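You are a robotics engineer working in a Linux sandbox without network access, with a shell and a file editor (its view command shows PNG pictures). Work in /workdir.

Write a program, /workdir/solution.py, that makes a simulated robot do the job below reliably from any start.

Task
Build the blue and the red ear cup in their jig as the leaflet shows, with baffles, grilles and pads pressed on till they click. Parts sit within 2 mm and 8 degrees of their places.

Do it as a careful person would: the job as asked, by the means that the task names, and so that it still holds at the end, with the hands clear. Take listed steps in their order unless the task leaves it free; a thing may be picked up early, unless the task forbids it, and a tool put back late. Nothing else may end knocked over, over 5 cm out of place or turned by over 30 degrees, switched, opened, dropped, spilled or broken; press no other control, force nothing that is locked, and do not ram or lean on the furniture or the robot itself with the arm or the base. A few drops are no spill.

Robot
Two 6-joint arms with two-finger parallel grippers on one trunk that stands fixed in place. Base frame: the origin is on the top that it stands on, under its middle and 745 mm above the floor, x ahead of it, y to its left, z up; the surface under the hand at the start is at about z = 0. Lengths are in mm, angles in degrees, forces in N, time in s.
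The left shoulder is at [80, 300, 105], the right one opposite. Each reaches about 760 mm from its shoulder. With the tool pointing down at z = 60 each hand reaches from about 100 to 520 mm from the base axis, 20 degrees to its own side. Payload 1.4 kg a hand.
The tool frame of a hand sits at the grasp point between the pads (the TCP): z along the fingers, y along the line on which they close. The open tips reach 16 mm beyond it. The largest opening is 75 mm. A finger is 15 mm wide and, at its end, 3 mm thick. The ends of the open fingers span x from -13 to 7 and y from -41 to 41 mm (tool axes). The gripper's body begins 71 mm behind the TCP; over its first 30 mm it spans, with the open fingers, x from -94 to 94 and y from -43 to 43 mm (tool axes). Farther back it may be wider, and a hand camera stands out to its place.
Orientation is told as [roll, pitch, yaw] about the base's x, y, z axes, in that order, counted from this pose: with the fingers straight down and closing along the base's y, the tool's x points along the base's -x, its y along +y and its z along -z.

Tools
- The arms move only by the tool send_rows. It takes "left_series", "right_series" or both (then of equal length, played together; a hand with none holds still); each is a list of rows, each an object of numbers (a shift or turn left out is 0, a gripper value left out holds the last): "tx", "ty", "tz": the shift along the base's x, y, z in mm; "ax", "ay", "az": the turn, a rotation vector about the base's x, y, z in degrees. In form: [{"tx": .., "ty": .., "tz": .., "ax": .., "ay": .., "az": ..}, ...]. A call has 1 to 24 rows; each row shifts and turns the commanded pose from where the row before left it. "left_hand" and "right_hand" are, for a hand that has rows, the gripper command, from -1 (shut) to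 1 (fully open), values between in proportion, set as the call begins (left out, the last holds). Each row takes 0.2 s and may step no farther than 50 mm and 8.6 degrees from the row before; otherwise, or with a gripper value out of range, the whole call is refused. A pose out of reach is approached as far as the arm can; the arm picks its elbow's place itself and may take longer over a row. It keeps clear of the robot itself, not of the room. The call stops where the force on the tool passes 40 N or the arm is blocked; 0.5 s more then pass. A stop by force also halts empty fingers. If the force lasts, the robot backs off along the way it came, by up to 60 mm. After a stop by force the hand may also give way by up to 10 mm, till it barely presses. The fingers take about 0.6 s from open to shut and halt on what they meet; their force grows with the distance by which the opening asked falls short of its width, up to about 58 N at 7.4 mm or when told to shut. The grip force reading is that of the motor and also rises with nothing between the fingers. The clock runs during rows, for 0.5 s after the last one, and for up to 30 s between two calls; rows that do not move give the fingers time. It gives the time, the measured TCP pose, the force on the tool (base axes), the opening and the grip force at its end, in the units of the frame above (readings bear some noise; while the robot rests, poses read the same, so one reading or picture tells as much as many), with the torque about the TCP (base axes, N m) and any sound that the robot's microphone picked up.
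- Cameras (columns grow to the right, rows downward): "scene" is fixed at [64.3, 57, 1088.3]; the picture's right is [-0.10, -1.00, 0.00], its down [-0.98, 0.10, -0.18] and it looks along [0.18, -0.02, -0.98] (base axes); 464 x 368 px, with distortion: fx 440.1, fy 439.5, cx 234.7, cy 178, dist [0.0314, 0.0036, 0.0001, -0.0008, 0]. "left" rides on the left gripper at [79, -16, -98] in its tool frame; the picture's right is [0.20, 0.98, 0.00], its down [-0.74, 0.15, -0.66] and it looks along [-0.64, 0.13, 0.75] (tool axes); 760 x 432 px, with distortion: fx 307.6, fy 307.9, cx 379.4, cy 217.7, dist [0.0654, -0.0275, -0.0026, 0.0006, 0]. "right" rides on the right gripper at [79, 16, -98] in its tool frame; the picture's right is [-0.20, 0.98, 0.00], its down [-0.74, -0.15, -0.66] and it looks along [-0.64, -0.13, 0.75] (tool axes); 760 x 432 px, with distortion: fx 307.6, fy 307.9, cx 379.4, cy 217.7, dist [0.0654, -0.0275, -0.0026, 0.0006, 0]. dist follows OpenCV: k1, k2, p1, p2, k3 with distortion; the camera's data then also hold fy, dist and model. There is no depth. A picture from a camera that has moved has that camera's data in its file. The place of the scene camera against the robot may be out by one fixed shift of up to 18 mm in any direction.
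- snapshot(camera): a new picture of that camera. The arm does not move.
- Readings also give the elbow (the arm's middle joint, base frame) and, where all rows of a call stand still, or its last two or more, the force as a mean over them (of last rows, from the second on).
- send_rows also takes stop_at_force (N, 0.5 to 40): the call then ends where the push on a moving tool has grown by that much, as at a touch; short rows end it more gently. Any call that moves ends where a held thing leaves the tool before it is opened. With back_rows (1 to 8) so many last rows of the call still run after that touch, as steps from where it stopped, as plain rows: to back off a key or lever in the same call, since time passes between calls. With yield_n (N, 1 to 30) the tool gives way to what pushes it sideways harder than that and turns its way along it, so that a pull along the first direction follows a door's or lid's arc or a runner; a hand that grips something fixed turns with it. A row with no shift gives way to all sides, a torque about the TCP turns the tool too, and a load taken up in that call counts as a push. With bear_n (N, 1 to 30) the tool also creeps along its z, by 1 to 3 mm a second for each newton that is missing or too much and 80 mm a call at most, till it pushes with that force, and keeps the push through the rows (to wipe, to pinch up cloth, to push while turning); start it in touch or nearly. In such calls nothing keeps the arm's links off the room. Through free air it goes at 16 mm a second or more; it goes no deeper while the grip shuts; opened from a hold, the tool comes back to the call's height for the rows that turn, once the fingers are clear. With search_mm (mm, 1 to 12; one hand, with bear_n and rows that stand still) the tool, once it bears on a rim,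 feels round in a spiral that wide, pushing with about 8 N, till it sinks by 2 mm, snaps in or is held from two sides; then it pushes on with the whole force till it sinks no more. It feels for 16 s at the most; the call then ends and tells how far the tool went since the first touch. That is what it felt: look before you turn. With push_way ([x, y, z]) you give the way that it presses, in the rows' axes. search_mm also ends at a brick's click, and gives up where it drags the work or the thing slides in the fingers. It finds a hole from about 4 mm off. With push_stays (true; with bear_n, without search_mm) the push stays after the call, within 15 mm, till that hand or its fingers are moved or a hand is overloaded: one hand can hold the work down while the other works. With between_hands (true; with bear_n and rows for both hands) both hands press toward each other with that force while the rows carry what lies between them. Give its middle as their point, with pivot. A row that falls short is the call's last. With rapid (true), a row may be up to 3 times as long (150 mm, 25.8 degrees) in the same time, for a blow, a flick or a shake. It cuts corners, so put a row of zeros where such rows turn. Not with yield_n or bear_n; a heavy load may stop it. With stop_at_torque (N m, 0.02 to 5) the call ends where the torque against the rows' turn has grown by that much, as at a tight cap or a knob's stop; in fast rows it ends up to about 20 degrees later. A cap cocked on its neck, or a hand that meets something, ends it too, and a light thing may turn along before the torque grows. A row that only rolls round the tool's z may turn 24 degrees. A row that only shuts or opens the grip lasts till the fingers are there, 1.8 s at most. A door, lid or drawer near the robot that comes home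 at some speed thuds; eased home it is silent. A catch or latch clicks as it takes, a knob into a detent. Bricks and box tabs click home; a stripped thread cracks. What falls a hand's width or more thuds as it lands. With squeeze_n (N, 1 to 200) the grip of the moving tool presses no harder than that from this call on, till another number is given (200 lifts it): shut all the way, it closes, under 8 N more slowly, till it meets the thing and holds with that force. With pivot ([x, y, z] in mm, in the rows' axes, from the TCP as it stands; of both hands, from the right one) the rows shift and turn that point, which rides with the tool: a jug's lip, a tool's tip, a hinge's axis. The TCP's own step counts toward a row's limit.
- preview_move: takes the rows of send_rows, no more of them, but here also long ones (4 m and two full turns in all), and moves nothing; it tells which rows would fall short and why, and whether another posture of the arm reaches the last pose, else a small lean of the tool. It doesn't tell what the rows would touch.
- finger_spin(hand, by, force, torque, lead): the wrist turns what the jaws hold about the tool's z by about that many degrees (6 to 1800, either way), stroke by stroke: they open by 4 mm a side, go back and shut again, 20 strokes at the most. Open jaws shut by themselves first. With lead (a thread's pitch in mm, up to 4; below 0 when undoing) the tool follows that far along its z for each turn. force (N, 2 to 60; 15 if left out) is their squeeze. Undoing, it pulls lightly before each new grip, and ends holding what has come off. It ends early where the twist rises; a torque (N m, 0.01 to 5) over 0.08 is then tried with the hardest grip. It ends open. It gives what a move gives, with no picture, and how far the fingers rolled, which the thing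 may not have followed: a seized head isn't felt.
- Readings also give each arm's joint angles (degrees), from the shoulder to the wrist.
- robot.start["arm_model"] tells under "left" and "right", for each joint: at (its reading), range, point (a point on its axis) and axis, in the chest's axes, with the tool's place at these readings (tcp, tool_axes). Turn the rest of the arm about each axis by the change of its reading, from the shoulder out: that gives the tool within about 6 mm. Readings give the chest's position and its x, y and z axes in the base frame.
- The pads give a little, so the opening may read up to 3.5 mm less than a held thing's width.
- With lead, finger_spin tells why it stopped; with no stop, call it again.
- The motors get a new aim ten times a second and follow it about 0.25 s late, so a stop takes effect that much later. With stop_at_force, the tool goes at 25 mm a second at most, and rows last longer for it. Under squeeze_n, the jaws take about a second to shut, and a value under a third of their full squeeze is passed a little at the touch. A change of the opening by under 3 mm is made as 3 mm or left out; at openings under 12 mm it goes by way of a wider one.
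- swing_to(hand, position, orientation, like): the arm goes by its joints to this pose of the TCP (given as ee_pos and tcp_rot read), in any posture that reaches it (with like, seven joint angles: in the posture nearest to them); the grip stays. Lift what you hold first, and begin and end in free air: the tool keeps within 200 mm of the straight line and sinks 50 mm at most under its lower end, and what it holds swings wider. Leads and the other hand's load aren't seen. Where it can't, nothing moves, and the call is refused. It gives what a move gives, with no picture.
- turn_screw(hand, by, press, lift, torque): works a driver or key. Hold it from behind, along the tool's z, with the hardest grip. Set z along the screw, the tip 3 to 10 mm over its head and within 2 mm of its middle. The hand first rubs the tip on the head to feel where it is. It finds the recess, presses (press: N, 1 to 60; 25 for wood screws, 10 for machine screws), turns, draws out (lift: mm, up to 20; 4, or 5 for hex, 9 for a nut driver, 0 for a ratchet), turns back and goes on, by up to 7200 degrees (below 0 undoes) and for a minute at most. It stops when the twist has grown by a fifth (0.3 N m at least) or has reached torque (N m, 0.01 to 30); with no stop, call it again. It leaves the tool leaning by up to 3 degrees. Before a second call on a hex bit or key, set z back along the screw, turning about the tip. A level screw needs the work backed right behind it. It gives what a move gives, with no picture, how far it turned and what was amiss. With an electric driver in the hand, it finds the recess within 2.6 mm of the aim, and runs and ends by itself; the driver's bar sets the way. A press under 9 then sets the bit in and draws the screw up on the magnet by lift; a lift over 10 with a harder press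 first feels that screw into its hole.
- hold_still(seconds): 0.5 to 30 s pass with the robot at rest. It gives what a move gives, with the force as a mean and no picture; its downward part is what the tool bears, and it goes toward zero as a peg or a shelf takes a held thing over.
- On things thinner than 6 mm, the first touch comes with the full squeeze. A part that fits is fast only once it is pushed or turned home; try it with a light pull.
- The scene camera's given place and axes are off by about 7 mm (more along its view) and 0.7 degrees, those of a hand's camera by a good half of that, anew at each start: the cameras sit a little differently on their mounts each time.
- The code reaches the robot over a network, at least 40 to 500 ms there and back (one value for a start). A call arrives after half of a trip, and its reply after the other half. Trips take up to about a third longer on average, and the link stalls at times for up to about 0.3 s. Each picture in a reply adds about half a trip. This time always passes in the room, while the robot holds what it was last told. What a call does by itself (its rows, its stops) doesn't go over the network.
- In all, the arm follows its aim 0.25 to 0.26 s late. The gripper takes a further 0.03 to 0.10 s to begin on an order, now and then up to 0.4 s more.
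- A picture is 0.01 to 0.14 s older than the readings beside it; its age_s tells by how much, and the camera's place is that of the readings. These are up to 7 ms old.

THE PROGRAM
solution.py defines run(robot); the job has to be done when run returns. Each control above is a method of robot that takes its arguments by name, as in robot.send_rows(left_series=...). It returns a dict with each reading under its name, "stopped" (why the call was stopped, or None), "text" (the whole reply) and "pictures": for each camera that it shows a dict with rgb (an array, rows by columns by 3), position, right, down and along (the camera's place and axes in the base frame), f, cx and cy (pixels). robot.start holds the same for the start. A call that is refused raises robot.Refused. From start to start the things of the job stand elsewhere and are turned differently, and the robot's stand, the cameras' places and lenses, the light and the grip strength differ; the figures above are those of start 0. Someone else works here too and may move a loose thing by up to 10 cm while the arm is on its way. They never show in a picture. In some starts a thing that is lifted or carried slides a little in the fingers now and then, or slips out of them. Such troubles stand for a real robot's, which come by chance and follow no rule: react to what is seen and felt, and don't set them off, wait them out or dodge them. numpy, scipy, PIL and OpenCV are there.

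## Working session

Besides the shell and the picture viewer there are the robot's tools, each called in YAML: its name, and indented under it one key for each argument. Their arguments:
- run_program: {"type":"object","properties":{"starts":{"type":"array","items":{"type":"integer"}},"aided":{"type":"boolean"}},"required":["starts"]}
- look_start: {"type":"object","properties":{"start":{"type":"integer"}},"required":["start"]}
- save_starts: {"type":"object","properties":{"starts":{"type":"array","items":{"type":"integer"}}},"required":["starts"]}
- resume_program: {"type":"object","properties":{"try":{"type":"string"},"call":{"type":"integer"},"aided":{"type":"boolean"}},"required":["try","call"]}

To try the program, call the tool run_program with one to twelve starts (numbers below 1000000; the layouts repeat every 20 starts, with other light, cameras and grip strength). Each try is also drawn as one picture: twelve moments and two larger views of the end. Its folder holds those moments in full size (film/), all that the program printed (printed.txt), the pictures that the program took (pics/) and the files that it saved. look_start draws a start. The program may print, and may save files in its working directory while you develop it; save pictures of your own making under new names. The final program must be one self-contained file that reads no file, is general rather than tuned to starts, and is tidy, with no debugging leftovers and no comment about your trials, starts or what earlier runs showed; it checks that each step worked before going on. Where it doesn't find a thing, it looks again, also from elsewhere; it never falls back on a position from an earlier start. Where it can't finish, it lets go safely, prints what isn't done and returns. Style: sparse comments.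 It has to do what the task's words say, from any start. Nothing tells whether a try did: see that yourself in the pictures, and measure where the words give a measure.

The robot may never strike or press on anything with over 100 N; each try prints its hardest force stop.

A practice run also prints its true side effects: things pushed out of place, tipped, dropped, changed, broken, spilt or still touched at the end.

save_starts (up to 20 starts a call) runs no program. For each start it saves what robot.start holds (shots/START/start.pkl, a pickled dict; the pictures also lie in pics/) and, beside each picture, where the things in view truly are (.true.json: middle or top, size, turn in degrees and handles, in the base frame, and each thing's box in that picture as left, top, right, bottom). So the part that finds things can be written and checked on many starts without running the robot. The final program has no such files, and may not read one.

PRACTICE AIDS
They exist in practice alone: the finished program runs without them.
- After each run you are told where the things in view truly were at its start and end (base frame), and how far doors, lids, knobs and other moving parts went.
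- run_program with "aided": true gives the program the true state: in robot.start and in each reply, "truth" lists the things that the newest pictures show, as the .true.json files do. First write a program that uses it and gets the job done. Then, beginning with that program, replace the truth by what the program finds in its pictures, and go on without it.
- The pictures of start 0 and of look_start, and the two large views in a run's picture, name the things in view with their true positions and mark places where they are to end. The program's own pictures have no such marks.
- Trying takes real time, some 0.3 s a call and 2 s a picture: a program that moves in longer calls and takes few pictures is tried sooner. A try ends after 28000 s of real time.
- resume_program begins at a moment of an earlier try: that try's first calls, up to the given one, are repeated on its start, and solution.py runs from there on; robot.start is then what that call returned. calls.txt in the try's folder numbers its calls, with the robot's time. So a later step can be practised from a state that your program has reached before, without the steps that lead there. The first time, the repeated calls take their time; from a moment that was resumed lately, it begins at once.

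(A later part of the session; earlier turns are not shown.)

```bash
cd /workdir; cat src/e_parts.py
```

```text
# ---------------------------------------------------------------- the parts

MATERIALS = [None, "tint", "white", "green", "gold", "black", "grey"]


def likeness(material, colour):
    """How well white-balanced colours suit a material, from 0 to 1."""
    total = colour.sum(-1) + 15
    r, g, b = np.moveaxis(colour, -1, 0) / total
    if material == "blue":
        return ramp(b - r, 0.08, 0.22) * ramp(b - g, 0.0, 0.08)
    if material == "red":
        return ramp(r - g, 0.15, 0.3)
    if material == "gold":
        return ramp(g - b, 0.08, 0.14) * ramp(r - g, -0.02, 0.02) * ramp(g - r, -0.25, -0.18)
    if material == "green":
        return ramp(g - r, 0.08, 0.16) * ramp(g - b, 0.135, 0.19)
    if material == "mat":
        return ramp(g - r, 0.05, 0.1) * ramp(g - b, 0.02, 0.06)
    if material == "wood":
        return ramp(g - b, 0.03, 0.05) * (r > g) * (r - g < 0.07) * (g - b < 0.11) * ramp(total, 170, 230)
    neutral = 1 - ramp(np.ptp([r, g, b], axis=0), 0.07, 0.17)
    if material == "black":
        return neutral * (1 - ramp(total, 170, 300))
    return neutral * (1 if material == "shaded" else ramp(total, 110, 220))


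class Shape:
    """A turned part. Its profile runs round the solid part, outward along the bottom: (r, z, material, sharp)."""

    CELL = 0.1

    def __init__(self, profile, block=None):
        self.corners = np.array([p[:2] for p in profile], float)
        self.radius, self.height = self.corners[:, 0].max(), max(self.corners[:, 1].max(), block[2][1] if block else 0)
        self.faces = np.roll(self.corners, -1, 0) - self.corners
        self.normals = unit(self.faces[:, ::-1] * [1, -1])
        self.block = block
        cells = np.stack(np.meshgrid(np.arange(0, self.radius + 1, self.CELL), np.arange(-1, self.height + 1, self.CELL)), -1)
        offsets = cells[:, :, None] - self.corners
        along = np.clip(np.sum(offsets * self.faces, -1) / np.sum(self.faces ** 2, -1), 0, 1)
        nearest = np.argmin(np.linalg.norm(offsets - along[..., None] * self.faces, axis=-1), -1)
        solid = np.zeros(cells.shape[:2], np.uint8)
        cv2.fillPoly(solid, [np.int32((self.corners + [0, 1]) / self.CELL)], 1)
        self.section = solid * np.uint8([MATERIALS.index(p[2]) for p in profile])[nearest]
        self.distances = self.CELL * cv2.distanceTransform(np.pad(1 - solid, ((120, 120), (0, 120)), constant_values=1), cv2.DIST_L2, 5)
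        rims = []
        for i, (r, z, _, sharp) in enumerate(profile):
            if r > 0 and sharp >= 0:
                out = ring(1, 0, int(np.clip(2.4 * r, 20, 60)))
                sides = [out * n[0] + Z * n[1] for n in self.normals[[i - 1, i]]]
                rims.append(np.c_[out * r + Z * z, np.cross(Z, out), *sides, np.full(len(out), sharp)])
        if block:
            rims += list(self.block_rims())
        self.rims = np.vstack(rims)

    def block_rims(self):
        long, short, (low, high), wall = self.block
        for inset, way in ((0, 1), (wall, -1)):
            corners = np.array([[1, 1, 0], [-1, 1, 0], [-1, -1, 0], [1, -1, 0], [1, 1, 0]]) * [long - inset, short - inset, 0]
            for a, b in zip(corners, corners[1:]):
                out = np.cross(unit(b - a), Z)
                edges = [(a + high * Z, b + high * Z, Z, way * out, 1)]
                if way > 0:
                    edges += [(a + low * Z, b + low * Z, Z, out, 1), (b + low * Z, b + high * Z, out, unit(b - a), 0)]
                for first, last, one, other, sharp in edges:
                    points, ways = spread([first, last], [int(np.linalg.norm(last - first) / 1.6)], 0.1)
                    yield np.c_[points, ways, np.tile(np.r_[one, other, sharp], (len(points), 1))]

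    def material_at(self, points):
        x, y, z = np.moveaxis(points, -1, 0)
        rows, columns = self.section.shape
        found = self.section[np.clip((z + 1) / self.CELL + 0.5, 0, rows - 1).astype(int),
                             np.minimum(np.hypot(x, y) / self.CELL + 0.5, columns - 1).astype(int)]
        if self.block:
            long, short, (low, high), _ = self.block
            found[(np.abs(x) < long) & (np.abs(y) < short) & (z > low) & (z < high)] = MATERIALS.index("white")
        return found

    def distance(self, points):
        """How far points lie from the part, up to about 12 mm."""
        x, y, z = np.moveaxis(points, -1, 0)
        rows, columns = self.distances.shape
        found = self.distances[np.clip((z + 13) / self.CELL + 0.5, 0, rows - 1).astype(int),
                               np.minimum(np.hypot(x, y) / self.CELL + 0.5, columns - 1).astype(int)]
        if self.block:
            long, short, (low, high), _ = self.block
            found = np.minimum(found, np.linalg.norm(np.maximum(
                np.abs(points - Z * (low + high) / 2) - [long, short, (high - low) / 2], 0), axis=-1))
        return found

    def cast(self, eye, points):
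        """The material that rays from the eye through these points meet, and how far before the points."""
        rays = unit(points - eye)
        size = np.hypot(self.radius, self.height / 2)
        lengths = (rays @ (Z * self.height / 2 - eye))[:, None] + np.arange(-size, size, 0.6)
        met = self.material_at(np.float32(eye) + np.float32(rays)[:, None] * np.float32(lengths)[..., None])
        first = np.arange(len(rays)), np.argmax(met > 0, 1)
        return met[first], np.where(met[first] > 0, np.linalg.norm(points - eye, axis=1) - lengths[first], -np.inf)

    def edges(self, eye):
        """Points and directions of the edges seen from the eye, with the material on either side."""
        points, ways, one, other, sharp = np.split(self.rims, [3, 6, 9, 12], 1)
        facing = [np.sum((eye - points) * n, 1) > 0 for n in (one, other)]
        chosen = (facing[0] != facing[1]) | (facing[0] & (sharp[:, 0] > 0))
        points, ways = [points[chosen]], [ways[chosen]]
        for corner, face, (out, up) in zip(self.corners, self.faces, self.normals):
            cosine = (out * corner[0] - up * (eye[2] - corner[1])) / (out * np.hypot(*eye[:2]) + 1e-9)
            if abs(cosine) < 1 and out > 0.2:
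                count = int(np.linalg.norm(face) / 1.5)
                for side in (1, -1):
                    R = turn(Z * np.degrees(np.arctan2(eye[1], eye[0]) + side * np.arccos(cosine)))[:, ::2]
                    points.append((corner + (np.arange(count)[:, None] + 0.5) / max(count, 1) * face) @ R.T)
                    ways.append(np.tile(R @ unit(face), (count, 1)))
        points, ways = np.vstack(points), np.vstack(ways)
        across = unit(np.cross(ways, points - eye))
        materials, before = self.cast(eye, np.vstack([points - 0.4 * across, points + 0.4 * across]))
        seen = before.reshape(2, -1).max(0) < 5
        return points[seen], across[seen], materials.reshape(2, -1).T[seen]


def profile_of(material, *corners):
    return [(c[0], c[1], c[3] if len(c) > 3 else material, c[2] if len(c) > 2 else 0) for c in corners]


SHAPES = {
    "shell": Shape(profile_of("tint", (6.25, 0), (23.3, 0, 1), (26.3, 4.9), (27.4, 7.6), (28, 17), (28, 24, 1), (25.2, 24, 1),
                              (25.2, 16), (24.4, 8), (22.1, 2.5), (6.25, 2.5))),
    "lens": Shape(profile_of("white", (0, 0), (4.8, 0), (5.8, 1), (5.8, 3.2), (9, 3.2), (9, 11, 1), (2.7, 11, 1), (2.7, 5), (0, 5))),
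    "board": Shape(profile_of("green", (0, 0, 0, "white"), (1.5, 0, 0, "white"), (2.5, 1.2, 0, "white"), (2.5, 4.9, -1), (15, 4.9),
                              (15, 6), (0, 6)), block=(6.5, 4.0, (6.0, 14.0), 1.1)),
    "baffle": Shape(profile_of("tint", (10.4, 0), (23.8, 0), (25, 1), (25, 3.9, -1), (28, 3.9), (28, 8), (10.4, 8, 1))),
    "driver": Shape(profile_of("black", (0, 0), (10, 0), (10, 7, -1), (20, 7), (20, 11.3), (18.35, 11.5, 1, "gold"), (0, 11.5))),
    "grille": Shape(profile_of("grey", (20.9, 0), (22.5, 0), (22.5, 7.5, 1), (0, 7.5), (0, 6.3), (20.9, 6.3, -1))),
    "pad": Shape(profile_of("black", (22.5, 0), (28.2, 0), (29, 3.8), (29, 10), (28.1, 12.2), (26.1, 14.8), (21.8, 17), (18.7, 15.7),
                            (15.7, 12.4), (15.4, 8.2), (22.5, 7.5, -1))),
}
CLOSED_CUP = Shape(profile_of("tint", (0, 0), (23.3, 0), (26.3, 4.9), (27.4, 7.6), (28, 17), (28, 28, 1), (10.4, 28, 1), (10.4, 20), (0, 20)))


class Part:
    def __init__(self, kind, colour, pose):
        self.kind, self.colour, self.pose, self.shape = kind, colour, pose, SHAPES[kind]
        self.agreement, self.failed, self.cup = 0.0, [], None

    @property
    def middle(self):
        return apply(self.pose, Z * self.shape.height / 2)

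    @property
    def lowest(self):
        return apply(self.pose, self.shape.rims[:, :3])[:, 2].min()

    @property
    def tilt(self):
        return angle_between(self.pose[:3, 2], Z)

    def suits(self, materials, colours):
        fits = np.ones(colours.shape[:-1], np.float32)
        for code in np.unique(materials[materials > 0]):
            name = self.colour if MATERIALS[code] == "tint" else MATERIALS[code]
            fits[materials == code] = likeness(name, colours[materials == code])
            if name in ("white", "grey"):
                fits[materials == code] = 0.4 * fits[materials == code] + 0.6 * likeness("shaded", colours[materials == code])
        return fits

    def hides(self, picture, points):
        to_part = inverse(self.pose)
        return self.shape.cast(apply(to_part, picture.pose[:3, 3]), apply(to_part, points))[1] > 1

    def match(self, picture, pose, reach, others=()):
        """Finds the part's edges in a picture: points, pixels per mm of their shift, misses in pixels, quality."""
        points, across, materials = self.shape.edges(apply(inverse(pose), picture.pose[:3, 3]))
        world, across = apply(pose, points), across @ pose[:3, :3].T
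        pixels = picture.project(world)
        shown = picture.shows(pixels)
        for other in others:
            shown[shown] = ~other.hides(picture, world[shown])
        if shown.sum() < 8:
            return np.zeros((0, 8))
        points, world, across, materials, pixels = (a[shown] for a in (points, world, across, materials, pixels))
        ways = unit(picture.project(world + 0.1 * np.cross(across, unit(world - picture.pose[:3, 3]))) - pixels)
        shift = (picture.project(world + 0.1 * across) - pixels) * 10
        normals = ways[:, ::-1] * [-1, 1]
        scale = np.sum(normals * shift, 1)
        normals *= np.sign(scale)[:, None]
        steps, colour, change = picture.across_edges(pixels, normals, reach)
        trust = 1
        for side, way in ((0, 1), (1, -1)):
            beside, own = np.roll(colour, 3 * way, 1), materials[:, side]
            unlike = 1 - 0.7 * self.suits(materials[:, 1 - side], beside)
            trust = trust * (0.03 + np.where(own[:, None] > 0, self.suits(own, beside), unlike))
        strength = np.linalg.norm(change, axis=-1) / np.sqrt(colour.sum(-1) + 60)
        offset, strength = best_edges(steps, strength, trust)
        return np.c_[points, across * np.abs(scale)[:, None] @ pose[:3, :3], -offset, ramp(strength, 0.08, 0.4)]

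    def fit(self, pictures, reaches, leeway, others=(), slack=1.0):
        """Fits the pose to the edges in these pictures, each of which may be out by about the slack."""
        guess, count = self.pose, len(pictures)
        stiffness = np.diag(1 / np.r_[leeway, [slack] * 3 * count] ** 2)
        self.shifts = np.zeros((count, 3))
        for reach in reaches:
            rows, edges = [], []
            for i, picture in enumerate(pictures):
                found = self.match(picture, shifted(self.pose, self.shifts[i]), max(reach * picture.scale_at(self.middle), 1.6), others)
                slopes = found[:, 3:6] @ self.pose[:3, :3].T
                levers = apply(self.pose, found[:, :3]) - self.middle
                rows.append(np.c_[slopes, np.radians(np.cross(levers, slopes)), np.kron(np.eye(count)[i], slopes)])
                edges.append(found[:, 6:])
            J, (miss, quality) = np.vstack(rows), np.vstack(edges).T
            if len(miss) < 20:
                self.agreement = 0.0
                return self
            scale = np.maximum(reach / 2.5 * np.linalg.norm(J[:, :3], axis=1), 0.6)
            centre = frame(p=Z * self.shape.height / 2)
            away = np.r_[step_between(guess @ centre, self.pose @ centre), self.shifts.ravel()]
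            change = np.zeros(len(away))
            for _ in range(4):
                weight = quality / (1 + ((miss + J @ change) / scale) ** 2) ** 2 / (2 * scale) ** 2
                information = J.T @ (J * weight[:, None]) + stiffness
                change = -np.linalg.solve(information, J.T @ (weight * miss) + stiffness @ away)
            self.pose = nudged(self.pose @ centre, change[:6]) @ inverse(centre)
            self.shifts += change[6:].reshape(-1, 3)
        self.agreement = np.mean(quality * (np.abs(miss + J @ change) < 0.9))
        self.doubt = np.sqrt(np.diag(np.linalg.inv(information)))[:6]
        return self
```

```bash
cd /workdir; cat src/f_find.py src/g_survey.py
```

```text
# ---------------------------------------------------------------- finding things

CELL = 2.0
TABLE_HALF, TABLE_DEPTH = 605.0, 445.0  # the top's extent, from the jig's middle
BOARD_TOP, POST_TOP, POST_RADIUS, CARTON_TOP = 6.0, 14.0, 18.0, 110.0
LEAFLET_HALF, LEAFLET_SLOPE, LEAFLET_TOP = 210.0, 2.75, 270.0
# What each kind of part looks like from above, at which heights, and the radius of its hollow.
LOOKS = {"baffle": (None, (19, 10), -1), "shell": (None, (19,), -1), "pad": ("black", (10,), 13), "driver": ("gold", (10,), -1),
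         "grille": ("rough", (19, 10), -1), "board": ("green", (10,), 7), "lens": ("white", (10,), -1)}


def disc(radius, hole=-1.0):
    steps = np.arange(-int(radius / CELL) - 1, int(radius / CELL) + 2) * CELL
    distance = np.hypot(steps[:, None], steps)
    return np.float32((distance <= radius) & (distance > hole))


def mean_over(layer, mask):
    return cv2.filter2D(np.float32(layer), -1, mask / mask.sum(), borderType=cv2.BORDER_CONSTANT)


class Plan:
    """Pictures laid onto a level: how much each cell looks like each material."""

    def __init__(self, pictures, low, high, z, materials):
        xs, ys = np.arange(low[0], high[0], CELL), np.arange(low[1], high[1], CELL)
        self.cells = np.stack(np.broadcast_arrays(xs[:, None], ys, z), -1)
        self.mean, self.most = ({m: np.zeros(self.cells.shape[:2], np.float32) for m in materials} for _ in range(2))
        self.weight = np.zeros(self.cells.shape[:2], np.float32)
        for picture in pictures:
            rays = np.float32(self.cells - picture.pose[:3, 3])
            lengths = np.linalg.norm(rays, axis=-1)
            near = (rays @ np.float32(picture.pose[:3, 2]) > 0.5 * lengths) & (rays[..., 2] < -0.38 * lengths)
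            pixels = picture.project(self.cells[near])
            shown = picture.shows(pixels)
            near[near] = shown
            colours = picture.colours(pixels[shown])
            weight = (250 * rays[near, 2] / lengths[near] ** 2) ** 2
            self.weight[near] += weight
            for material in materials:
                value = (picture.sample(picture.roughness(), pixels[shown]) * likeness("shaded", colours)
                         if material == "rough" else likeness(material, colours))
                self.mean[material][near] += weight * value
                self.most[material][near] = np.maximum(self.most[material][near], value)
        for material in materials:
            self.mean[material] /= self.weight + 1e-3

    def peaks(self, score, apart, count):
        score, found = score.copy(), []
        while len(found) < count and score.max() > 0.06:
            place = self.cells[np.unravel_index(np.argmax(score), score.shape)]
            found.append((score.max(), place))
            score[np.linalg.norm(self.cells - place, axis=-1) < apart] = 0
        return found


class Ground:
    """Heights of the top and of all that stands fixed on it; without pictures, the worst that is likely."""

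    def __init__(self, jig, pictures=(), doubt=0.0):
        self.low, high = np.array([-140.0, jig[1, 3] - 720]), np.array([860, jig[1, 3] + 720])
        plan = Plan(pictures, self.low, high, BOARD_TOP, ("mat", "wood"))
        self.cells = plan.cells
        x, y = plan.cells[..., 0], plan.cells[..., 1]
        u, v = np.moveaxis(apply(inverse(jig), plan.cells)[..., :2], -1, 0)
        self.mat, wood = (mean_over(plan.most[m], disc(3)) > 0.6 for m in ("mat", "wood"))
        self.wood = wood & ~self.mat & (u < 170)
        self.plate = (np.abs(u) < JIG_HALF[0] + 1) & (np.abs(v) < JIG_HALF[1] + 1)
        self.unknown = ~(self.mat | wood | self.plate)
        nearest = tuple(distance_transform_edt(~(self.mat | wood), return_distances=False, return_indices=True))
        self.level = np.float32(np.where(self.plate, JIG_TOP, BOARD_TOP * self.wood[nearest]))
        self.fixed = self.level.copy()
        from_nest = np.hypot(u, np.abs(v) - NEST_Y["blue"])
        self.fixed[(from_nest > NEST_INNER - 2) & (from_nest < NEST_OUTER + 1)] = JIG_TOP + NEST_HEIGHT
        wide = cv2.morphologyEx(np.uint8(~self.mat), cv2.MORPH_OPEN, np.ones((36, 36), np.uint8)) > 0
        self.fixed[wide & (u > 240) & (np.abs(v) > 340)] = CARTON_TOP
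        self.fixed[(x < 100) & (np.abs(np.abs(y) - 300) < 104)] = 12
        self.fixed[np.hypot(x - 60, np.abs(y) - 300) < 45] = 130
        self.fixed[np.hypot(x, y) < 58] = 50
        self.fixed[np.hypot(x, y) < 30] = 900
        self.fixed[(np.abs(v) > TABLE_HALF - 4 - doubt) | (u > TABLE_DEPTH - 4)] = 900
        foot = self.find_leaflet(u > 110) if pictures else jig @ frame(p=135 * X)
        u, v = np.moveaxis(apply(inverse(foot), self.cells)[..., :2], -1, 0)
        under = (u > -4) & (np.abs(v) < LEAFLET_HALF + (8 if pictures else 100))
        self.fixed[under] = np.maximum(self.fixed, np.minimum(20 + LEAFLET_SLOPE * u, LEAFLET_TOP))[under]
        self.padded = cv2.dilate(self.fixed, np.uint8(disc(12)))

    def find_leaflet(self, beyond):
        """The foot of the standing leaflet, a long straight edge beyond the jig."""
        steps = np.arange(-15, 16) * CELL, np.arange(-125, 126) * CELL
        window = np.stack(np.broadcast_arrays(steps[0][:, None], steps[1], 0), -1)
        covered, best = np.float32(~self.mat & ~self.wood & beyond), (-1, None)
        for yaw in np.arange(-12, 12.1, 1.5):
            u, v = np.moveaxis(apply(frame(turn(-Z * yaw)), window)[..., :2], -1, 0)
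            inside = (u > 0) & (u < 8) & (np.abs(v) < LEAFLET_HALF)
            outside = (u > -14) & (u < 8) & (np.abs(v) < LEAFLET_HALF + 30) & ~inside
            score = mean_over(covered, np.float32(inside)) - mean_over(covered, np.float32(outside))
            score[self.cells[..., 0] > 660] = 0
            place = np.unravel_index(np.argmax(score), score.shape)
            if score[place] > best[0]:
                best = score[place], frame(turn(Z * yaw), self.cells[place])
        trace("leaflet", best[0], best[1][:3, 3], turn_of(best[1][:3, :3]))  # DEV
        return best[1]

    def account_for(self, part):
        """The top is bare where a part hid it, but for the post that it may rest on."""
        distance = np.linalg.norm((self.cells - part.middle)[..., :2], axis=-1)
        self.unknown &= distance > part.shape.radius + 9
        if part.lowest > BOARD_TOP + 4 and part.kind in ("baffle", "grille") and not self.at(self.plate, part.middle):
            self.unknown |= distance < POST_RADIUS

    def at(self, layer, points):
        index = np.clip(np.rint((np.asarray(points)[..., :2] - self.low) / CELL).astype(int), 0, np.array(layer.shape) - 1)
        return layer[index[..., 0], index[..., 1]]


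def good_views(pictures, middle, radius, count):
    """The pictures that show a place best, from sides that differ."""
    rated = []
    for picture in pictures:
        ray = unit(picture.pose[:3, 3] - middle)
        if ray[2] > 0.4 and -ray @ picture.pose[:3, 2] > 0.55:
            shown = picture.shows(picture.project(middle + ring(radius + 3, 0, 12))).mean()
            if shown > 0.6:
                rated.append([shown ** 3 * picture.scale_at(middle) * ray[2], ray, picture])
    chosen = []
    while rated and len(chosen) < count:
        _, ray, picture = rated.pop(int(np.argmax([r[0] for r in rated])))
        chosen.append(picture)
        for other in rated:
            other[0] *= 1 - 0.6 * ramp(other[1] @ ray, 0.7, 1.0)
    return chosen


def likely_axes(kind, level_only):
    """Ways in which a part may lie."""
    if level_only:
        return [turn(Z * yaw) for yaw in ((0, 45, 90, 135) if kind == "board" else (0,))]
    tilts = {"lens": (45, 90, 135, 180), "driver": (25,), "board": (20,)}.get(kind, (15,))
    return [turn(turn(Z * way) @ X * tilt) @ R for tilt in tilts for way in range(0, 360 if tilt < 180 else 1, 60)
            for R in likely_axes(kind, True)[::2]]


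def fit_at(kind, colour, place, pictures, ground, others):
    """The best fit of a part about a place, with its agreement."""
    shape = SHAPES[kind]
    views = good_views(pictures, place, shape.radius, 5)
    level = ground.at(ground.level, place + ring(shape.radius / 2, 0, 8)).max()
    others = [p for p in others if np.linalg.norm(p.middle - place) < 75]
    tried = []

    def attempt(R, middle, lift=0.0):
        part = Part(kind, colour, frame(R, middle - R[:, 2] * shape.height / 2))
        part.pose[2, 3] += level + lift - part.lowest
        part.fit(views[:3], (6, 3.5), [10, 10, 3, 6, 6, 20], others)
        part.fit(views[:3], (2,), [5, 5, 3, 8, 8, 10], others)
        tried.append(part)

    if not views:
        return None
    for lift in {"baffle": (8, 0), "grille": (6, 0)}.get(kind, (1,)):
        for R in likely_axes(kind, True):
            attempt(R, place, lift)
    best = max(tried, key=lambda p: p.agreement)
    if best.agreement < 0.6 or kind in ("lens", "board"):
        for R in likely_axes(kind, False):
            attempt(R, best.middle if best.agreement > 0.35 else place)
    tried = sorted(tried, key=lambda p: -p.agreement)[:4]
    for part in tried:
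        part.fit(views, (2.5, 1.5, 1.5), [5, 5, 4, 10, 10, 10], others)
        part.agreement *= 1 - ramp(abs(part.lowest - level - 3), 7, 16)
    return max(tried, key=lambda p: p.agreement)


def likely_places(kind, colour, plans, ground, known, count):
    """The places that look most like this kind of part."""
    radius, rated = SHAPES[kind].radius, []
    material, levels, hole = LOOKS[kind]
    for plan in (plans[z] for z in levels):
        free = ground.at(ground.fixed, plan.cells) < 30
        for part in known:
            free &= np.linalg.norm((plan.cells - part.middle)[..., :2], axis=-1) > part.shape.radius + 1
        layer = plan.mean[colour or material]
        if kind == "lens":
            bare = ground.at(ground.fixed, plan.cells) < JIG_TOP + 1
            layer = np.where(ground.at(ground.plate, plan.cells), plan.mean["rough"] * bare, layer)
        layer = layer * free
        score = free * (mean_over(layer, disc(radius, hole)) - 0.6 * mean_over(layer, disc(radius + 14, radius + 5)))
        rated += plan.peaks(score, radius + 5, count)
    places = []
    for _, place in sorted(rated, key=lambda r: -r[0]):
        if all(np.linalg.norm((place - other)[:2]) > radius for other in places):
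            places.append(place)
    return places[:count]


def find_parts(wanted, pictures, ground, known, low, high):
    """Looks for the wanted (kind, colour) pairs in a window of the top; the known parts are left out."""
    plans = {10: Plan(pictures, low, high, 10, ("white", "green", "gold", "black", "rough", "blue", "red")),
             19: Plan(pictures, low, high, 19, ("rough", "blue", "red"))}
    found = []
    for kind, colour in sorted(set(wanted), key=lambda w: (list(LOOKS).index(w[0]), w[1])):
        count, fits = wanted.count((kind, colour)), []
        for place in likely_places(kind, colour, plans, ground, known + found, count + 4):
            if sum(p.agreement > 0.62 for p in fits) >= count:
                break
            part = fit_at(kind, colour, place, pictures, ground, known + found)
            trace("fit", kind, colour, place, part and (round(part.agreement, 2), part.middle.round(1), round(part.tilt)))  # DEV
            if part is not None and part.agreement > 0.38:
                fits.append(part)
        for part in sorted(fits, key=lambda p: -p.agreement):
            apart = [np.linalg.norm(part.middle - p.middle) / max(part.shape.radius, p.shape.radius) for p in known + found]
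            if count and min(apart, default=1) > 0.7:
                found.append(part)
                count -= 1
    return found


# ---------------------------------------------------------------- getting about

AROUND = unit(np.array([[x, y, z] for x in (-1, 0, 1) for y in (-1, 0, 1) for z in (-1, 0, 1) if x or y or z], float))
FINGER_SKIN = np.array([[x, y, z] for z in (16, 13, 9, 4, -3, -11.5, -20, -30, -43)
                        for x in np.linspace(-6.5 - 0.874 * (16 - z), 6, 5)
                        for y in (0, np.interp(-z, [-16, 11.5, 43], [2.8, 7.6, 20.6]))])
HAND_SKIN = np.vstack([[[x, y, z] for x in (-94, -70, -46, -23, 0) for y in (-60, -30, 0, 30, 60) for z in (-71, -100, -130)],
                       [79, 0, -104] + AROUND * [28, 44, 28]])


def finger_skin(gap):
    return np.vstack([finger_points(FINGER_SKIN, gap, side) for side in (1, -1)])


def arm_skin(arm, angles):
    """Points on the wrist and the links."""
    pivots = arm.chain(angles)[2]
    balls = [(pivots[5], 42), (pivots[4], 55), (pivots[3], 50), (pivots[2], 50)]
    balls += [(pivots[2] + t * (pivots[3] - pivots[2]), 40) for t in (0.25, 0.5, 0.75)]
    return np.vstack([middle + radius * AROUND for middle, radius in balls])


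class Bench:
    """The two arms, what is known about the things before them, and ways that keep clear of them."""

    def __init__(self, robot):
        self.robot = robot
        self.arms = [Arm(robot, side) for side in ("left", "right")]
        self.jig = None
        self.ground = Ground(frame(p=(245, 0, JIG_TOP)), doubt=135)
        self.pictures, self.parts, self.covered, self.lost = [], [], [], []

    def other(self, arm):
        return self.arms[1 - self.arms.index(arm)]

    def room_at(self, points, leave_out=()):
        """The least distance of these points from the parts."""
        room = 12.0
        low, high = points.min(0) - 45, points.max(0) + 45
        for part in self.parts:
            if part not in leave_out and np.all(part.pose[:3, 3] > low) and np.all(part.pose[:3, 3] < high):
                room = min(room, part.shape.distance(apply(inverse(part.pose), points)).min())
        return room

    def bulk_clears(self, points, leave_out=()):
        return np.all(points[:, 2] > self.ground.at(self.ground.padded, points) + 8) and self.room_at(points, leave_out) > 6

    def posture_clears(self, arm, angles, gap, room):
        tool, held = arm.pose_at(angles), [arm.held] if arm.held else []
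        bulk = np.vstack([apply(tool, HAND_SKIN), arm_skin(arm, angles)])
        tips = [finger_skin(gap)] + [apply(arm.in_hand, part.shape.rims[::3, :3]) for part in held]
        other = self.other(arm)
        near = np.linalg.norm(bulk[:, None] - apply(other.pose, [[0, 0, -20], [-40, 0, -100], [70, 0, -100], [-70, 0, -170]]), axis=-1)
        tips = apply(tool, np.vstack(tips))
        return (near.min() > 80 and self.bulk_clears(bulk, held) and self.room_at(tips, held) > room
                and np.all(tips[:, 2] > np.maximum(self.ground.at(self.ground.padded, tips) + room, 3 * room)))

    def raised(self, arm, angles, by):
        """A posture about so much higher, and drawn in a little."""
        start = arm.chain(angles)[0]
        goal = shifted(start, by * (Z - 0.15 * unit((start[:3, 3] - arm.foot) * [1, 1, 0])))
        for _ in range(6):
            T, J, _ = arm.chain(angles)
            J, miss = J * np.c_[[1, 1, 1, 0.7, 0.7, 0.7]], step_between(T, goal) * [1, 1, 1, 0.7, 0.7, 0.7]
            angles = np.clip(angles + np.linalg.solve(J.T @ J + 0.05 * np.eye(6), J.T @ miss), arm.limits[0] + 2, arm.limits[1] - 2)
        return angles

    def route(self, arm, angles, gap):
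        """The lowest way by the joints to a posture that keeps clear of everything, or None."""
        heights = [arm.chain(a)[0][2, 3] for a in (arm.angles, angles)]
        lowest = max(70, min(heights))
        for level in [lowest] + [z for z in (85, 100, 120, 150, 200) if z > lowest + 8]:
            ends = [self.raised(arm, a, level - z) if level > z + 3 else a for a, z in zip((arm.angles, angles), heights)]
            across = arm.sweep(*ends)
            fine = ends[0] + np.linspace(0, 1, 2 * len(across) + 1)[1:-1, None] * (ends[1] - ends[0])
            if all(self.posture_clears(arm, a, gap, 11) for a in fine):
                path = (arm.sweep(arm.angles, ends[0]) if ends[0] is not arm.angles else []) + across
                path += arm.sweep(ends[1], angles) if ends[1] is not angles else []
                if arm.allowed(path):
                    return path
        return None

    def reach(self, arm, target, like=None):
        """Joint angles for a pose and their distance from the joints' ends."""
        if like is None:
            out = target[:3, 3] - arm.foot
            bearing = np.degrees(np.arctan2(out[1], out[0]))
            twist = (np.degrees(np.arctan2(-target[0, 1], target[1, 1])) - bearing + 180) % 360 - 180
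            if abs(twist) > 135 or np.hypot(*out[:2]) > 680:
                return arm.angles, -99.0
            like = np.array([bearing * arm.axes[0, 2], 35, 85, 55, 90, twist * np.sign(arm.axes[5, 2])])
        return arm.solve(target, like)

    def go(self, arm, target, gap=None):
        """Takes the hand to a pose over the top; False if there is no clear way."""
        arm.local = np.eye(4)
        angles, margin = self.reach(arm, target)
        widest = max(arm.gap, gap or 0)
        path = margin > 1.5 and self.posture_clears(arm, angles, widest, 0) and self.route(arm, angles, widest)
        if path:
            arm.run(path, gap=gap, rest=2)
        trace("go", arm.side, target[:3, 3].round(), margin, path and len(path))  # DEV
        return bool(path)

    def visit(self, arm, distance, bearing, height, twist, lean, gap=None):
        """Goes to a place given from the arm's foot, or as near to it as there is room."""
        for back in range(4):
            inward = max(bearing, 0) * back / 3
            way = turn(Z * (bearing - inward) * arm.sign)
            target = frame(way @ turn(-Y * (lean + 4 * back)) @ hand_axes(min(twist + inward, 90) * arm.sign),
                           arm.foot + way @ [max(distance - 18 * back, 190), 0, height])
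            if self.go(arm, target, gap):
                return True
        return False

    def park(self, arm):
        if arm.parked is not arm.angles and self.visit(arm, *PARKING):
            arm.parked = arm.angles


# Places to look from, for the left arm: distance and bearing from its foot, height, the hand's turn, its lean.
OVERVIEW = [(300, -25, 185, -10, 10), (250, -50, 175, 0, 6), (290, -35, 170, -35, 6), (330, -15, 165, -50, 8)]
ROUND = [(260, -40, 150, -85, 0), (200, -65, 150, -10, 0), (190, -25, 150, 0, 0), (190, 15, 150, 0, 0),
         (200, 55, 150, 0, 0), (270, 40, 150, 75, 0), (330, 30, 165, 0, 8), (350, 0, 165, 0, 10),
         (350, -25, 165, 20, 10), (350, -45, 165, 25, 10), (300, 5, 150, -80, 0), (300, -10, 150, 80, 0)]
PARKING = (200, 10, 140, 0, 0)
# Views of the jig for the calibration: the hand's offset along its heading, height, turn and lean.
JIG_VIEWS = [(30, 110, 0, 0), (40, 130, 50, 4), (-20, 90, 10, 22), (40, 130, -50, 4), (30, 150, -15, 18), (10, 85, 80, 0)]


def view_jig(bench, picture, rough):
    """Measures the jig in a picture, for the calibration."""
    if rough:
        score, guess = spot_jig(picture)
        if score < 0.015:
            return None
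        pose, information, count, share = fit_jig(picture, guess, (12, 8, 5, 3, 2, 2), [20, 20, 20, 5, 5, 5])
    else:
        pose, information, count, share = fit_jig(picture, bench.jig, (8, 5, 3, 2, 2), [5, 5, 5, 1.5, 1.5, 1.5])
    trace("jig", picture.arm.side, rough and round(score, 3), count, round(share, 2), pose[:3, 3].round(1), turn_of(pose[:3, :3]).round(1))  # DEV
    if count < 90 or share < 0.45:
        return None
    picture.jig_view = (inverse(picture.pose) @ pose, information)
    return pose


def get_bearings(bench, arm):
    """Finds the fingers and the jig with this arm's camera and calibrates the arm."""
    taken = [arm.look() for station in OVERVIEW if bench.visit(arm, *station, gap=FULL_GAP)]
    find_camera_mount(arm, taken)
    for picture in taken:
        picture.update()
    found = [view_jig(bench, picture, True) for picture in taken]
    for station in ROUND[:3] + ROUND[7:]:
        if all(pose is None for pose in found) and bench.visit(arm, *station, gap=0):
            taken.append(arm.look())
            found.append(view_jig(bench, taken[-1], True))
    found = [pose for pose in found if pose is not None]
    if not found:
        raise Trouble("the jig was not found")
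    if bench.jig is None:
        bench.jig = frame(turn(Z * turn_of(found[0][:3, :3])[2]), np.r_[found[0][:2, 3], JIG_TOP])
    bench.pictures += taken
    bench.jig = calibrate(bench.arms, bench.pictures, bench.jig)
    bench.ground = Ground(bench.jig, doubt=10)
    out = bench.jig[:3, 3] - arm.foot
    bearing = np.degrees(np.arctan2(out[1], out[0])) * arm.sign
    for ahead, height, twist, lean in JIG_VIEWS:
        place = out + turn(Z * (bearing + twist) * arm.sign) @ (ahead * X)
        if bench.visit(arm, min(np.hypot(*place[:2]), 400), np.degrees(np.arctan2(place[1], place[0])) * arm.sign,
                       height, twist, lean, gap=0):
            picture = arm.look()
            bench.pictures.append(picture)
            if view_jig(bench, picture, False) is None:
                view_jig(bench, picture, True)
            bench.jig = calibrate(bench.arms, bench.pictures, bench.jig)
    balance_colours(arm, [p for p in bench.pictures if p.arm is arm and p.jig_view is not None], bench.jig)


def look_round(bench, arm):
    taken = [arm.look() for station in ROUND if bench.visit(arm, *station, gap=0)]
    bench.park(arm)
    return taken
```

```bash
cd /workdir; cat src/h_grasp.py src/i_handle.py
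```

```text
# ---------------------------------------------------------------- choosing grasps

# Width of the gripped wall, height of the fingertips on the part, squeeze, and the lean that suits the cup.
GRIPS = {"shell": (56, 12, 20, 4), "lens": (18, 4.8, 20, 17), "board": (8, 8.0, 20, 4), "baffle": (56, 3.2, 20, 4),
         "driver": (40, 7.0, 20, 4), "grille": (45, 1.5, 20, 4), "pad": (58, 4, 6, 4)}
# Height of each part's underside over the jig's plate, in the order of the leaflet.
SEATS = {"shell": 0.0, "lens": 0.0, "board": 6.4, "baffle": 20.0, "driver": 21.0, "grille": 28.0, "pad": 28.0}
LEANS = (-30, -22, -14, -6, 0, 4, 9, 13, 17, 22, 28, 34, 40)
LET_GO = 6.0
NEST_ROOM = 45.0


class Hold:
    """A way to hold a part: the tool's pose in the part's frame."""

    def __init__(self, kind, azimuth, lean, rise=0.0):
        self.azimuth, self.lean = azimuth, lean
        self.width, tips = GRIPS[kind][:2]
        if kind == "board" and azimuth % 180:
            self.width = 13
        R = hand_axes(azimuth, lean)
        if abs(lean) < 50:
            along = 3.5 * np.clip(lean / 25, -1, 1)
            anchor, height = [along, 0, TIP], tips + rise + (6.3 - abs(along)) * abs(np.sin(np.radians(lean)))
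        else:
            anchor, height = [0, 0, TIP - 3.5 + rise], SHAPES[kind].height * 0.64
        self.tool = frame(R, Z * height - R @ anchor)


def way_out(tool):
    """The steepest way up that keeps the fingers in their planes."""
    return unit(Z - tool[2, 1] * tool[:3, 1])


def hand_cost(bench, tool, gap, part):
    """How tight it is for the hand to come down to this pose; infinite where there is no room."""
    ground, tips = bench.ground, apply(tool, finger_skin(gap))
    under = [p for p in bench.parts if p.cup and SEATS[part.kind] >= SEATS["baffle"] and tips[:, 2].min() > JIG_TOP + 22
             and np.linalg.norm((p.middle - apply(tool, TIP * Z))[:2]) < 15]
    if np.min(tips[:, 2] - ground.at(ground.fixed, tips)) < 0.7 or not bench.bulk_clears(apply(tool, HAND_SKIN), [part]):
        return np.inf
    room = bench.room_at(np.vstack([tips + way_out(tool) * up for up in (0, 4, 9, 15)]), [part, *under])
    if room < 1.0:
        return np.inf
    beside = tips[:, None] + ring(3, 0, 4)
    on_step = np.mean(beside[..., 2] < ground.at(ground.fixed, beside))
    on_post = np.mean(ground.at(ground.unknown, beside) & (beside[..., 2] < POST_TOP + 1))
    return 6 / min(room, 10) + 3 * ramp(on_step, 0, 0.02) + 4 * ramp(on_post, 0, 0.05)


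def posture_cost(bench, arm, tool):
    """How awkward this pose is for the arm; infinite where it is out of reach."""
    angles, margin = bench.reach(arm, tool)
    if margin < 2.5 or bench.reach(arm, shifted(tool, 22 * Z), angles)[1] < 0.5:
        return np.inf
    if not bench.bulk_clears(arm_skin(arm, angles)):
        return np.inf
    return 6 / margin + 0.6 * (angles[5] / 90) ** 2 + 3 * ramp(angles[2], 135, 165) + 3 * ramp(-angles[2], -50, -25)


def lean_cost(tool):
    lean, roll = np.degrees(np.arcsin(np.clip([-tool[2, 0], tool[2, 1]], -1, 1)))
    if tool[2, 2] > -0.7 or not -35 < lean < 42 or abs(roll) > 32:
        return np.inf
    return ((lean - 3) / 24) ** 2 + (roll / 14) ** 2


def cheapest(options, further):
    """The least of cost + further(option) over (cost, option) pairs, with that option."""
    best = (np.inf, None)
    for cost, option in sorted(options, key=lambda o: o[0]):
        if cost + 0.3 >= best[0]:
            break
        cost += further(option)
        if cost < best[0]:
            best = (cost, option)
    return best


def headings(arm, place, step=20):
    out = place - arm.foot
    return [(twist, np.degrees(np.arctan2(out[1], out[0])) + twist) for twist in range(-100, 101, step)]


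def way_down(bench, arm, part, hold, poses):
    """The cheapest of these (cost, pose of the part) for putting it down with this hold."""
    def further(pose):
        tool = pose @ hold.tool
        cost = lean_cost(tool) + hand_cost(bench, tool, hold.width + LET_GO, part)
        return cost + (posture_cost(bench, arm, tool) if cost < np.inf else 0)
    return cheapest(poses, further)


def seat_poses(arm, part, hold, seat):
    cost = ((hold.lean - GRIPS[part.kind][3]) / 11) ** 2
    if abs(hold.lean) > 41 or np.linalg.norm((seat[:3, 3] - arm.foot)[:2]) > 400 + 5 * hold.lean + 70:
        return []
    if part.kind == "board":
        return [(cost, seat @ frame(turn(Z * yaw))) for yaw in (90, -90)]
    return [(cost + abs(twist) / 400, frame(turn(Z * (heading - hold.azimuth)), seat[:3, 3]))
            for twist, heading in headings(arm, seat[:3, 3])]


def free_spots(bench, part, arms):
    """Places on the bare mat that these arms reach well, with their costs."""
    ground, radius = bench.ground, part.shape.radius
    places = ground.cells * [1, 1, 0]
    room = distance_transform_edt(~ground.unknown & (ground.fixed == 0)) * CELL
    for other in bench.parts:
        if other is not part:
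            room = np.minimum(room, np.linalg.norm((places - other.middle)[..., :2], axis=-1) - other.shape.radius)
    cost = np.where(room > radius + 8, 3 * ramp(radius + 30 - room, 0, 22), np.inf)
    for arm in arms:
        cost += ((np.linalg.norm(places - arm.foot, axis=-1) - 310) / 120) ** 4 + 3 * ramp(-places[..., 0], -150, -90)
    for middle in NEST_Y.values():
        cost[np.linalg.norm((places - apply(bench.jig, middle * Y))[..., :2], axis=-1) < NEST_ROOM + radius + 8] = np.inf
    spots = []
    while len(spots) < 5 and cost.min() < 25:
        index = np.unravel_index(np.argmin(cost), cost.shape)
        spots.append((cost[index], places[index]))
        cost[np.linalg.norm(places - places[index], axis=-1) < 45] = np.inf
    return spots


def spot_poses(arm, part, hold, spots, most_tilt):
    poses = []
    leans = [hold.lean] if part.kind != "lens" else {np.clip(hold.lean, *ends) for ends in ((-32, 40), (-22, 30))}
    for cost, spot in spots:
        for lean in leans:
            for twist, heading in headings(arm, spot, 50):
                lying = Part(part.kind, None, frame(hand_axes(heading, lean) @ hold.tool[:3, :3].T))
                if lying.tilt < most_tilt:
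                    lying.pose[:3, 3] = spot - np.r_[lying.middle[:2], lying.lowest]
                    poses.append((cost + abs(twist) / 400 + np.interp(lying.tilt, [0, 20, 45, 110, 160], [0, 1, 6, 12, 30]), lying.pose))
    return poses


class Move:
    """A plan to carry a part: with which arm and hold, how wide to open, and where to put it."""

    def __init__(self, cost, arm=None, hold=None, opening=None, goal=None):
        self.cost, self.arm, self.hold, self.opening, self.goal = cost, arm, hold, opening, goal


def plan_move(bench, part, arm, goals):
    """The best way for an arm to take a part to one of goals(hold)."""
    holds, downs, openings = [], {}, {}
    if part.kind == "board":
        azimuths = range(0, 360, 90)
    else:
        up = part.pose[2, :3]
        azimuths = np.arange(0, 360, 15) + (np.degrees(np.arctan2(up[1], up[0])) if part.tilt > 5 else 0)
    for lean in LEANS + (tuple(range(50, 181, 8)) + tuple(range(-50, -181, -8)) if part.kind == "lens" else ()):
        for azimuth in azimuths:
            for rise in (0, 1.5, 3) if part.kind not in ("baffle", "grille") else (0, 1.2):
                hold = Hold(part.kind, azimuth, lean, rise)
                tool = part.pose @ hold.tool
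                cost = lean_cost(tool) + 0.8 * rise + sum(3 for other, R in part.failed if other is arm and
                                                          np.linalg.norm(turn_of(R.T @ tool[:3, :3])) < 25)
                if cost < np.inf:
                    key = (lean, rise, azimuth if part.kind == "board" else 0)
                    holds.append((cost, (hold, key)))

    def further(option):
        hold, key = option
        if key not in downs:
            downs[key] = way_down(bench, arm, part, hold, goals(hold)) + (hold,)
        tool = part.pose @ hold.tool
        if downs[key][0] == np.inf:
            return np.inf
        cost, openings[hold] = min((hand_cost(bench, tool, hold.width + spare, part) + extra, hold.width + spare)
                                   for spare, extra in ((14, 0), (9, 0.8), (5, 2.5)))
        return downs[key][0] + cost + (posture_cost(bench, arm, tool) if cost < np.inf else 0)

    if np.linalg.norm((part.middle - arm.foot)[:2]) > 660:
        return Move(np.inf)
    cost, option = cheapest(holds, further)
    if option is None:
        return Move(np.inf)
    hold, (_, goal, first) = option[0], downs[option[1]]
    return Move(cost, arm, hold, openings[hold], goal @ first.tool @ inverse(hold.tool))


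# ---------------------------------------------------------------- taking and putting

# The height over its seat at which each kind of part is first guided, and the most at which it comes to rest.
MOUTHS = {"shell": (4.0, 1.5), "lens": (2.6, 1.2), "board": (4.5, 1.5), "baffle": (4.0, 3.4), "driver": (7.0, 1.5),
          "grille": (4.5, 9.0), "pad": (7.5, 9.0)}
# The opening with which the parts that click are pressed on.
PRESS_GAPS = {"baffle": 36, "grille": 26, "pad": 41}


class Lost(Trouble):
    """A part is not where it was believed to be."""

    def __init__(self, part):
        super().__init__("a %s is not where it was" % part.kind)
        self.part = part


def beside(bench, part):
    return [p for p in bench.parts if p is not part and np.linalg.norm((p.middle - part.middle)[:2]) < 85]


def sight(bench, picture, part, reaches, leeway, least=0.35):
    """Fits a part afresh to one picture; False if it is not seen there."""
    before = part.pose
    part.fit([picture], reaches, leeway, beside(bench, part), slack=0.01)
    trace("sight", part, picture, step_between(before, part.pose))  # DEV
    if part.agreement < least:
        part.pose = before
    return part.agreement >= least


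def gripping(arm):
    return arm.held is not None and abs(arm.gap - arm.width + 1.5) < 4.5


def sight_held(bench, arm, picture):
    """Measures how the part sits in the fingers."""
    part = arm.held
    part.pose = picture.tool @ arm.in_hand
    if not gripping(arm):
        raise Lost(part)
    if not sight(bench, picture, part, (3, 2, 1, 0.7), [1.5, 1.5, 1, 2, 2, 3], 0.55):
        fits = []
        for swing in (0, -12, 12, -25, 25):
            part.pose = picture.tool @ frame(turn(Y * swing), TIP * Z) @ shifted(arm.in_hand, -TIP * Z)
            sight(bench, picture, part, (5, 3, 2, 1, 0.7), [3, 3, 3, 6, 6, 6], 0)
            fits.append((part.agreement - abs(swing) / 400, part.pose))
        part.agreement, part.pose = max(fits, key=lambda f: f[0])
        if part.agreement < 0.25:
            part.pose = picture.tool @ arm.in_hand
    arm.in_hand = inverse(picture.tool) @ part.pose


def in_cup(bench, colour, kind):
    return next((p for p in bench.parts if p.cup == colour and p.kind == kind), None)


def seat_of(bench, colour, kind):
    return bench.jig @ frame(p=(0, NEST_Y[colour], SEATS[kind]))


def look_at_cup(bench, arm, colour):
    """A picture, with the arm's pose made to agree with the jig and the cup in it."""
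    picture = arm.look()

    def agree(change):
        arm.local = change @ arm.local
        picture.update()
        if arm.held:
            arm.held.pose = picture.tool @ arm.in_hand

    agree(np.eye(4))
    near = [p for p in bench.parts if np.linalg.norm(p.middle - bench.jig[:3, 3]) < 150]
    seen, _, count, share = fit_jig(picture, bench.jig, (13, 9, 6, 4, 2, 2), [4, 4, 3, 0.7, 0.7, 0.7],
                                    lambda points: np.any([p.hides(picture, points) for p in near], 0))
    trace("anchor", count, round(share, 2), step_between(bench.jig, seen).round(2))  # DEV
    if count >= 40 and share > 0.4:
        agree(bench.jig @ inverse(seen))
    shell = in_cup(bench, colour, "shell")
    if shell:
        seat = shell.pose
        if sight(bench, picture, shell, (2, 1, 0.7), [0.8, 0.8, 0.6, 0.05, 0.05, 0.05], 0.3):
            agree(frame(p=(seat - shell.pose)[:3, 3]))
        shell.pose = seat
    return picture


def come_down(arm, target, across=0.8):
    """Lowers the hand to a pose without going beyond it."""
    arm.move(shifted(target, 3 * Z), pace=8, rest=1, care=1)
    arm.settle(target, across=across, along=0.5)


def as_gripped(part, in_hand):
    """How a part comes to lie between the pads as they shut on it."""
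    middle = frame(p=Z * (GRIPS[part.kind][1] + 2))
    held = in_hand @ middle
    R = held[:3, :3]
    if part.kind == "board":
        wall = R[:, np.argmax(np.abs(R[1, :2]))]
        R = turn_onto(wall, Y * np.sign(wall[1])) @ R
    else:
        R = turn_onto(R[:, 2], R[:, 2] * [1, 0, 1]) @ R
    return frame(R, held[:3, 3] * [1, 0, 1]) @ inverse(middle)


def take(bench, part, move):
    arm, hold = move.arm, move.hold
    bench.park(bench.other(arm))
    tool = part.pose @ hold.tool
    part.failed.append((arm, tool[:3, :3]))
    if not any(bench.go(arm, shifted(tool, way_out(tool) * up), move.opening) for up in (42, 32, 22)):
        raise Trouble("there is no clear way to a " + part.kind)
    picture = arm.look()
    if not sight(bench, picture, part, (4, 3, 2, 1), [5, 5, 1.5, 3, 3, 8]):
        raise Lost(part)
    for other in beside(bench, part):
        if not other.cup:
            sight(bench, picture, other, (3, 2, 1), [4, 4, 1.5, 2, 2, 5], 0.5)
    tool = part.pose @ hold.tool
    arm.move(shifted(tool, way_out(tool) * (part.shape.height - GRIPS[part.kind][1] + 6)), pace=10, rest=2, care=1)
    if not sight(bench, arm.look(), part, (2, 1, 0.7), [2, 2, 1, 2, 2, 3]):
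        raise Lost(part)
    come_down(arm, part.pose @ hold.tool)
    trace("miss", step_between(part.pose @ hold.tool @ frame(p=TIP * Z), arm.pose @ frame(p=TIP * Z)).round(1))  # DEV
    arm.held, arm.in_hand, arm.width = part, as_gripped(part, inverse(arm.pose) @ part.pose), hold.width
    arm.fingers(0, squeeze_n=GRIPS[part.kind][2], rest=7)
    trace("gripped", part.kind, hold.width, arm.gap)  # DEV
    if not gripping(arm):
        raise Lost(part)
    arm.move(shifted(arm.pose, 22 * Z), pace=8, rest=2)
    sight_held(bench, arm, arm.look())
    part.failed = []


def let_go(arm, up):
    part = arm.held
    part.pose = arm.pose @ arm.in_hand
    arm.fingers(arm.width + LET_GO, rest=4)
    arm.held = None
    arm.move(shifted(arm.pose, up * Z), pace=6, rest=2)


def put_down(bench, arm, goal):
    """Sets the held part down on the mat."""
    part = arm.held
    if not any(bench.go(arm, shifted(goal, up * Z) @ inverse(arm.in_hand)) for up in (28, 18)):
        raise Trouble("there is no clear way to a free place")
    sight_held(bench, arm, arm.look())
    part.pose = goal
    come_down(arm, shifted(goal, (2 - part.lowest) * Z) @ inverse(arm.in_hand), 2.0)
    arm.dip(6)
    let_go(arm, 35)
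    if not sight(bench, arm.look(), part, (4, 3, 2, 1), [3, 3, 2, 8, 8, 8], 0.55):
        raise Lost(part)


def off_seat(bench, picture, part, colour):
    """How far the part is from its seat, across the line of sight: sideways and upward."""
    miss = part.pose[:3, 3] - seat_of(bench, colour, part.kind)[:3, 3] + (part.pose[:3, 2] - Z) * part.shape.height
    ray = unit(part.middle - picture.pose[:3, 3])
    sideways = unit(np.cross(ray, Z))
    upward = np.cross(sideways, ray)
    return np.array([miss @ sideways, miss @ upward / upward[2]])


def rests_well(bench, picture, part, colour, highest):
    sideways, upward = off_seat(bench, picture, part, colour)
    trace("rests", part.kind, (part.pose - seat_of(bench, colour, part.kind))[:3, 3].round(2), round(part.tilt, 1), round(sideways, 2), round(upward, 2))  # DEV
    return abs(sideways) < 1.6 and -2.5 < upward < highest + 0.6 and part.tilt < 3 + 45 / part.shape.radius


def put_in(bench, arm, colour, R):
    """Sets the held part, turned as R, into its place in the cup."""
    part = arm.held
    seat = frame(R, seat_of(bench, colour, part.kind)[:3, 3])
    mouth, rest = MOUTHS[part.kind]
    clear = max(mouth, SHAPES["shell"].height - SEATS[part.kind] if part.kind != "shell" else 0)
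    hover = mouth + 2.5

    def tool(shift):
        return shifted(seat, shift) @ inverse(arm.in_hand)

    def height():
        return (arm.pose @ arm.in_hand - seat)[2, 3]

    def line_up(offset):
        for _ in range(4):
            sight_held(bench, arm, look_at_cup(bench, arm, colour))
            way = arm.drift(seat[:3, 3] + mouth * Z)
            miss = (part.pose - seat)[:3, 3] + way * (height() - mouth + 1) - (mouth - 1) * Z - offset
            trace("aim", miss.round(2), round(height(), 2), round(part.tilt, 1))  # DEV
            if np.linalg.norm(miss) < 0.5 and part.tilt < 2.5 and height() < hover + 2:
                break
            arm.settle(tool(offset + (mouth - 1) * Z - way * (hover - mouth + 1)), arm.in_hand[:3, 3], 0.3, 1.0, 1.2)

    def lower():
        for extra, wiggle in ((1, 0), (3, 0), (4, 1.0), (4, 2.5)):
            arm.dip(max(height(), 0) + extra, wiggle)
            trace("dipped", wiggle, (arm.pose @ arm.in_hand - seat)[:3, 3].round(2), arm.force)  # DEV
            if height() < min(rest, mouth) - 0.8 and extra > 1:
                break
        if height() < mouth - 0.8:
            arm.bear(6, arm.in_hand[:3, 3])
            trace("borne", (arm.pose @ arm.in_hand - seat)[:3, 3].round(2), arm.force)  # DEV
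            arm.bear(1, arm.in_hand[:3, 3], 2)

    if not any(bench.go(arm, tool((clear + up) * Z)) for up in (22, 14)):
        raise Trouble("there is no clear way to the %s cup" % colour)
    sight_held(bench, arm, look_at_cup(bench, arm, colour))
    if hand_cost(bench, tool(0 * Z), arm.width + LET_GO - 2, part) + lean_cost(tool(0 * Z)) == np.inf:
        raise Trouble("a %s sits badly in the fingers" % part.kind)
    for up in ([clear + 3] if clear > hover else []) + [hover + 2]:
        arm.move(tool(up * Z), pace=6, rest=1, care=1)
        arm.settle(tool(up * Z), arm.in_hand[:3, 3], 1.0, 2.0)
    for offset in [0 * Z, 0 * Z, *ring(0.7, 0, 4)]:
        line_up(offset)
        lower()
        picture = look_at_cup(bench, arm, colour)
        sight_held(bench, arm, picture)
        if rests_well(bench, picture, part, colour, rest):
            break
        arm.move(shifted(arm.pose, (hover + 1 - height()) * Z), pace=3, rest=2)
    else:
        raise Trouble("a %s does not go into the %s cup" % (part.kind, colour))
    let_go(arm, clear + 16)
    picture = look_at_cup(bench, arm, colour)
    if not sight(bench, picture, part, (2, 1, 0.7), [1, 1, 2, 3, 3, 3], 0.25):
        raise Lost(part)
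    if not rests_well(bench, picture, part, colour, rest):
        raise Trouble("a %s does not rest well in the %s cup" % (part.kind, colour))


def press(bench, arm, part, colour):
    """Presses a part on till it clicks."""
    seat = seat_of(bench, colour, part.kind)
    R = hand_axes(np.degrees(np.arctan2(-arm.pose[0, 1], arm.pose[1, 1])), 0)
    tool = frame(R, np.r_[seat[:2, 3], part.pose[2, 3] + part.shape.height] - TIP * R[:, 2])
    arm.move(shifted(tool, 8 * Z), pace=8, gap=PRESS_GAPS[part.kind], rest=2)
    come_down(arm, shifted(tool, 1.5 * Z))
    arm.dip(4)
    before = arm.snaps
    for force in (5, 10, 15, 20, 25, 30, 35):
        arm.bear(force)
        trace("press", force, step_between(tool @ frame(p=TIP * Z), arm.pose @ frame(p=TIP * Z)).round(1), arm.force)  # DEV
        if arm.snaps > before or arm.force[2] > 34:
            break
    arm.bear(0, rows=3)
    arm.move(shifted(tool, 25 * Z), pace=8, rest=2)
    picture = look_at_cup(bench, arm, colour)
    sight(bench, picture, part, (2, 1, 0.7), [1, 1, 2, 3, 3, 3], 0)
    if not rests_well(bench, picture, part, colour, 1.0) or arm.snaps == before:
        raise Trouble("a %s has not clicked onto the %s cup" % (part.kind, colour))
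```

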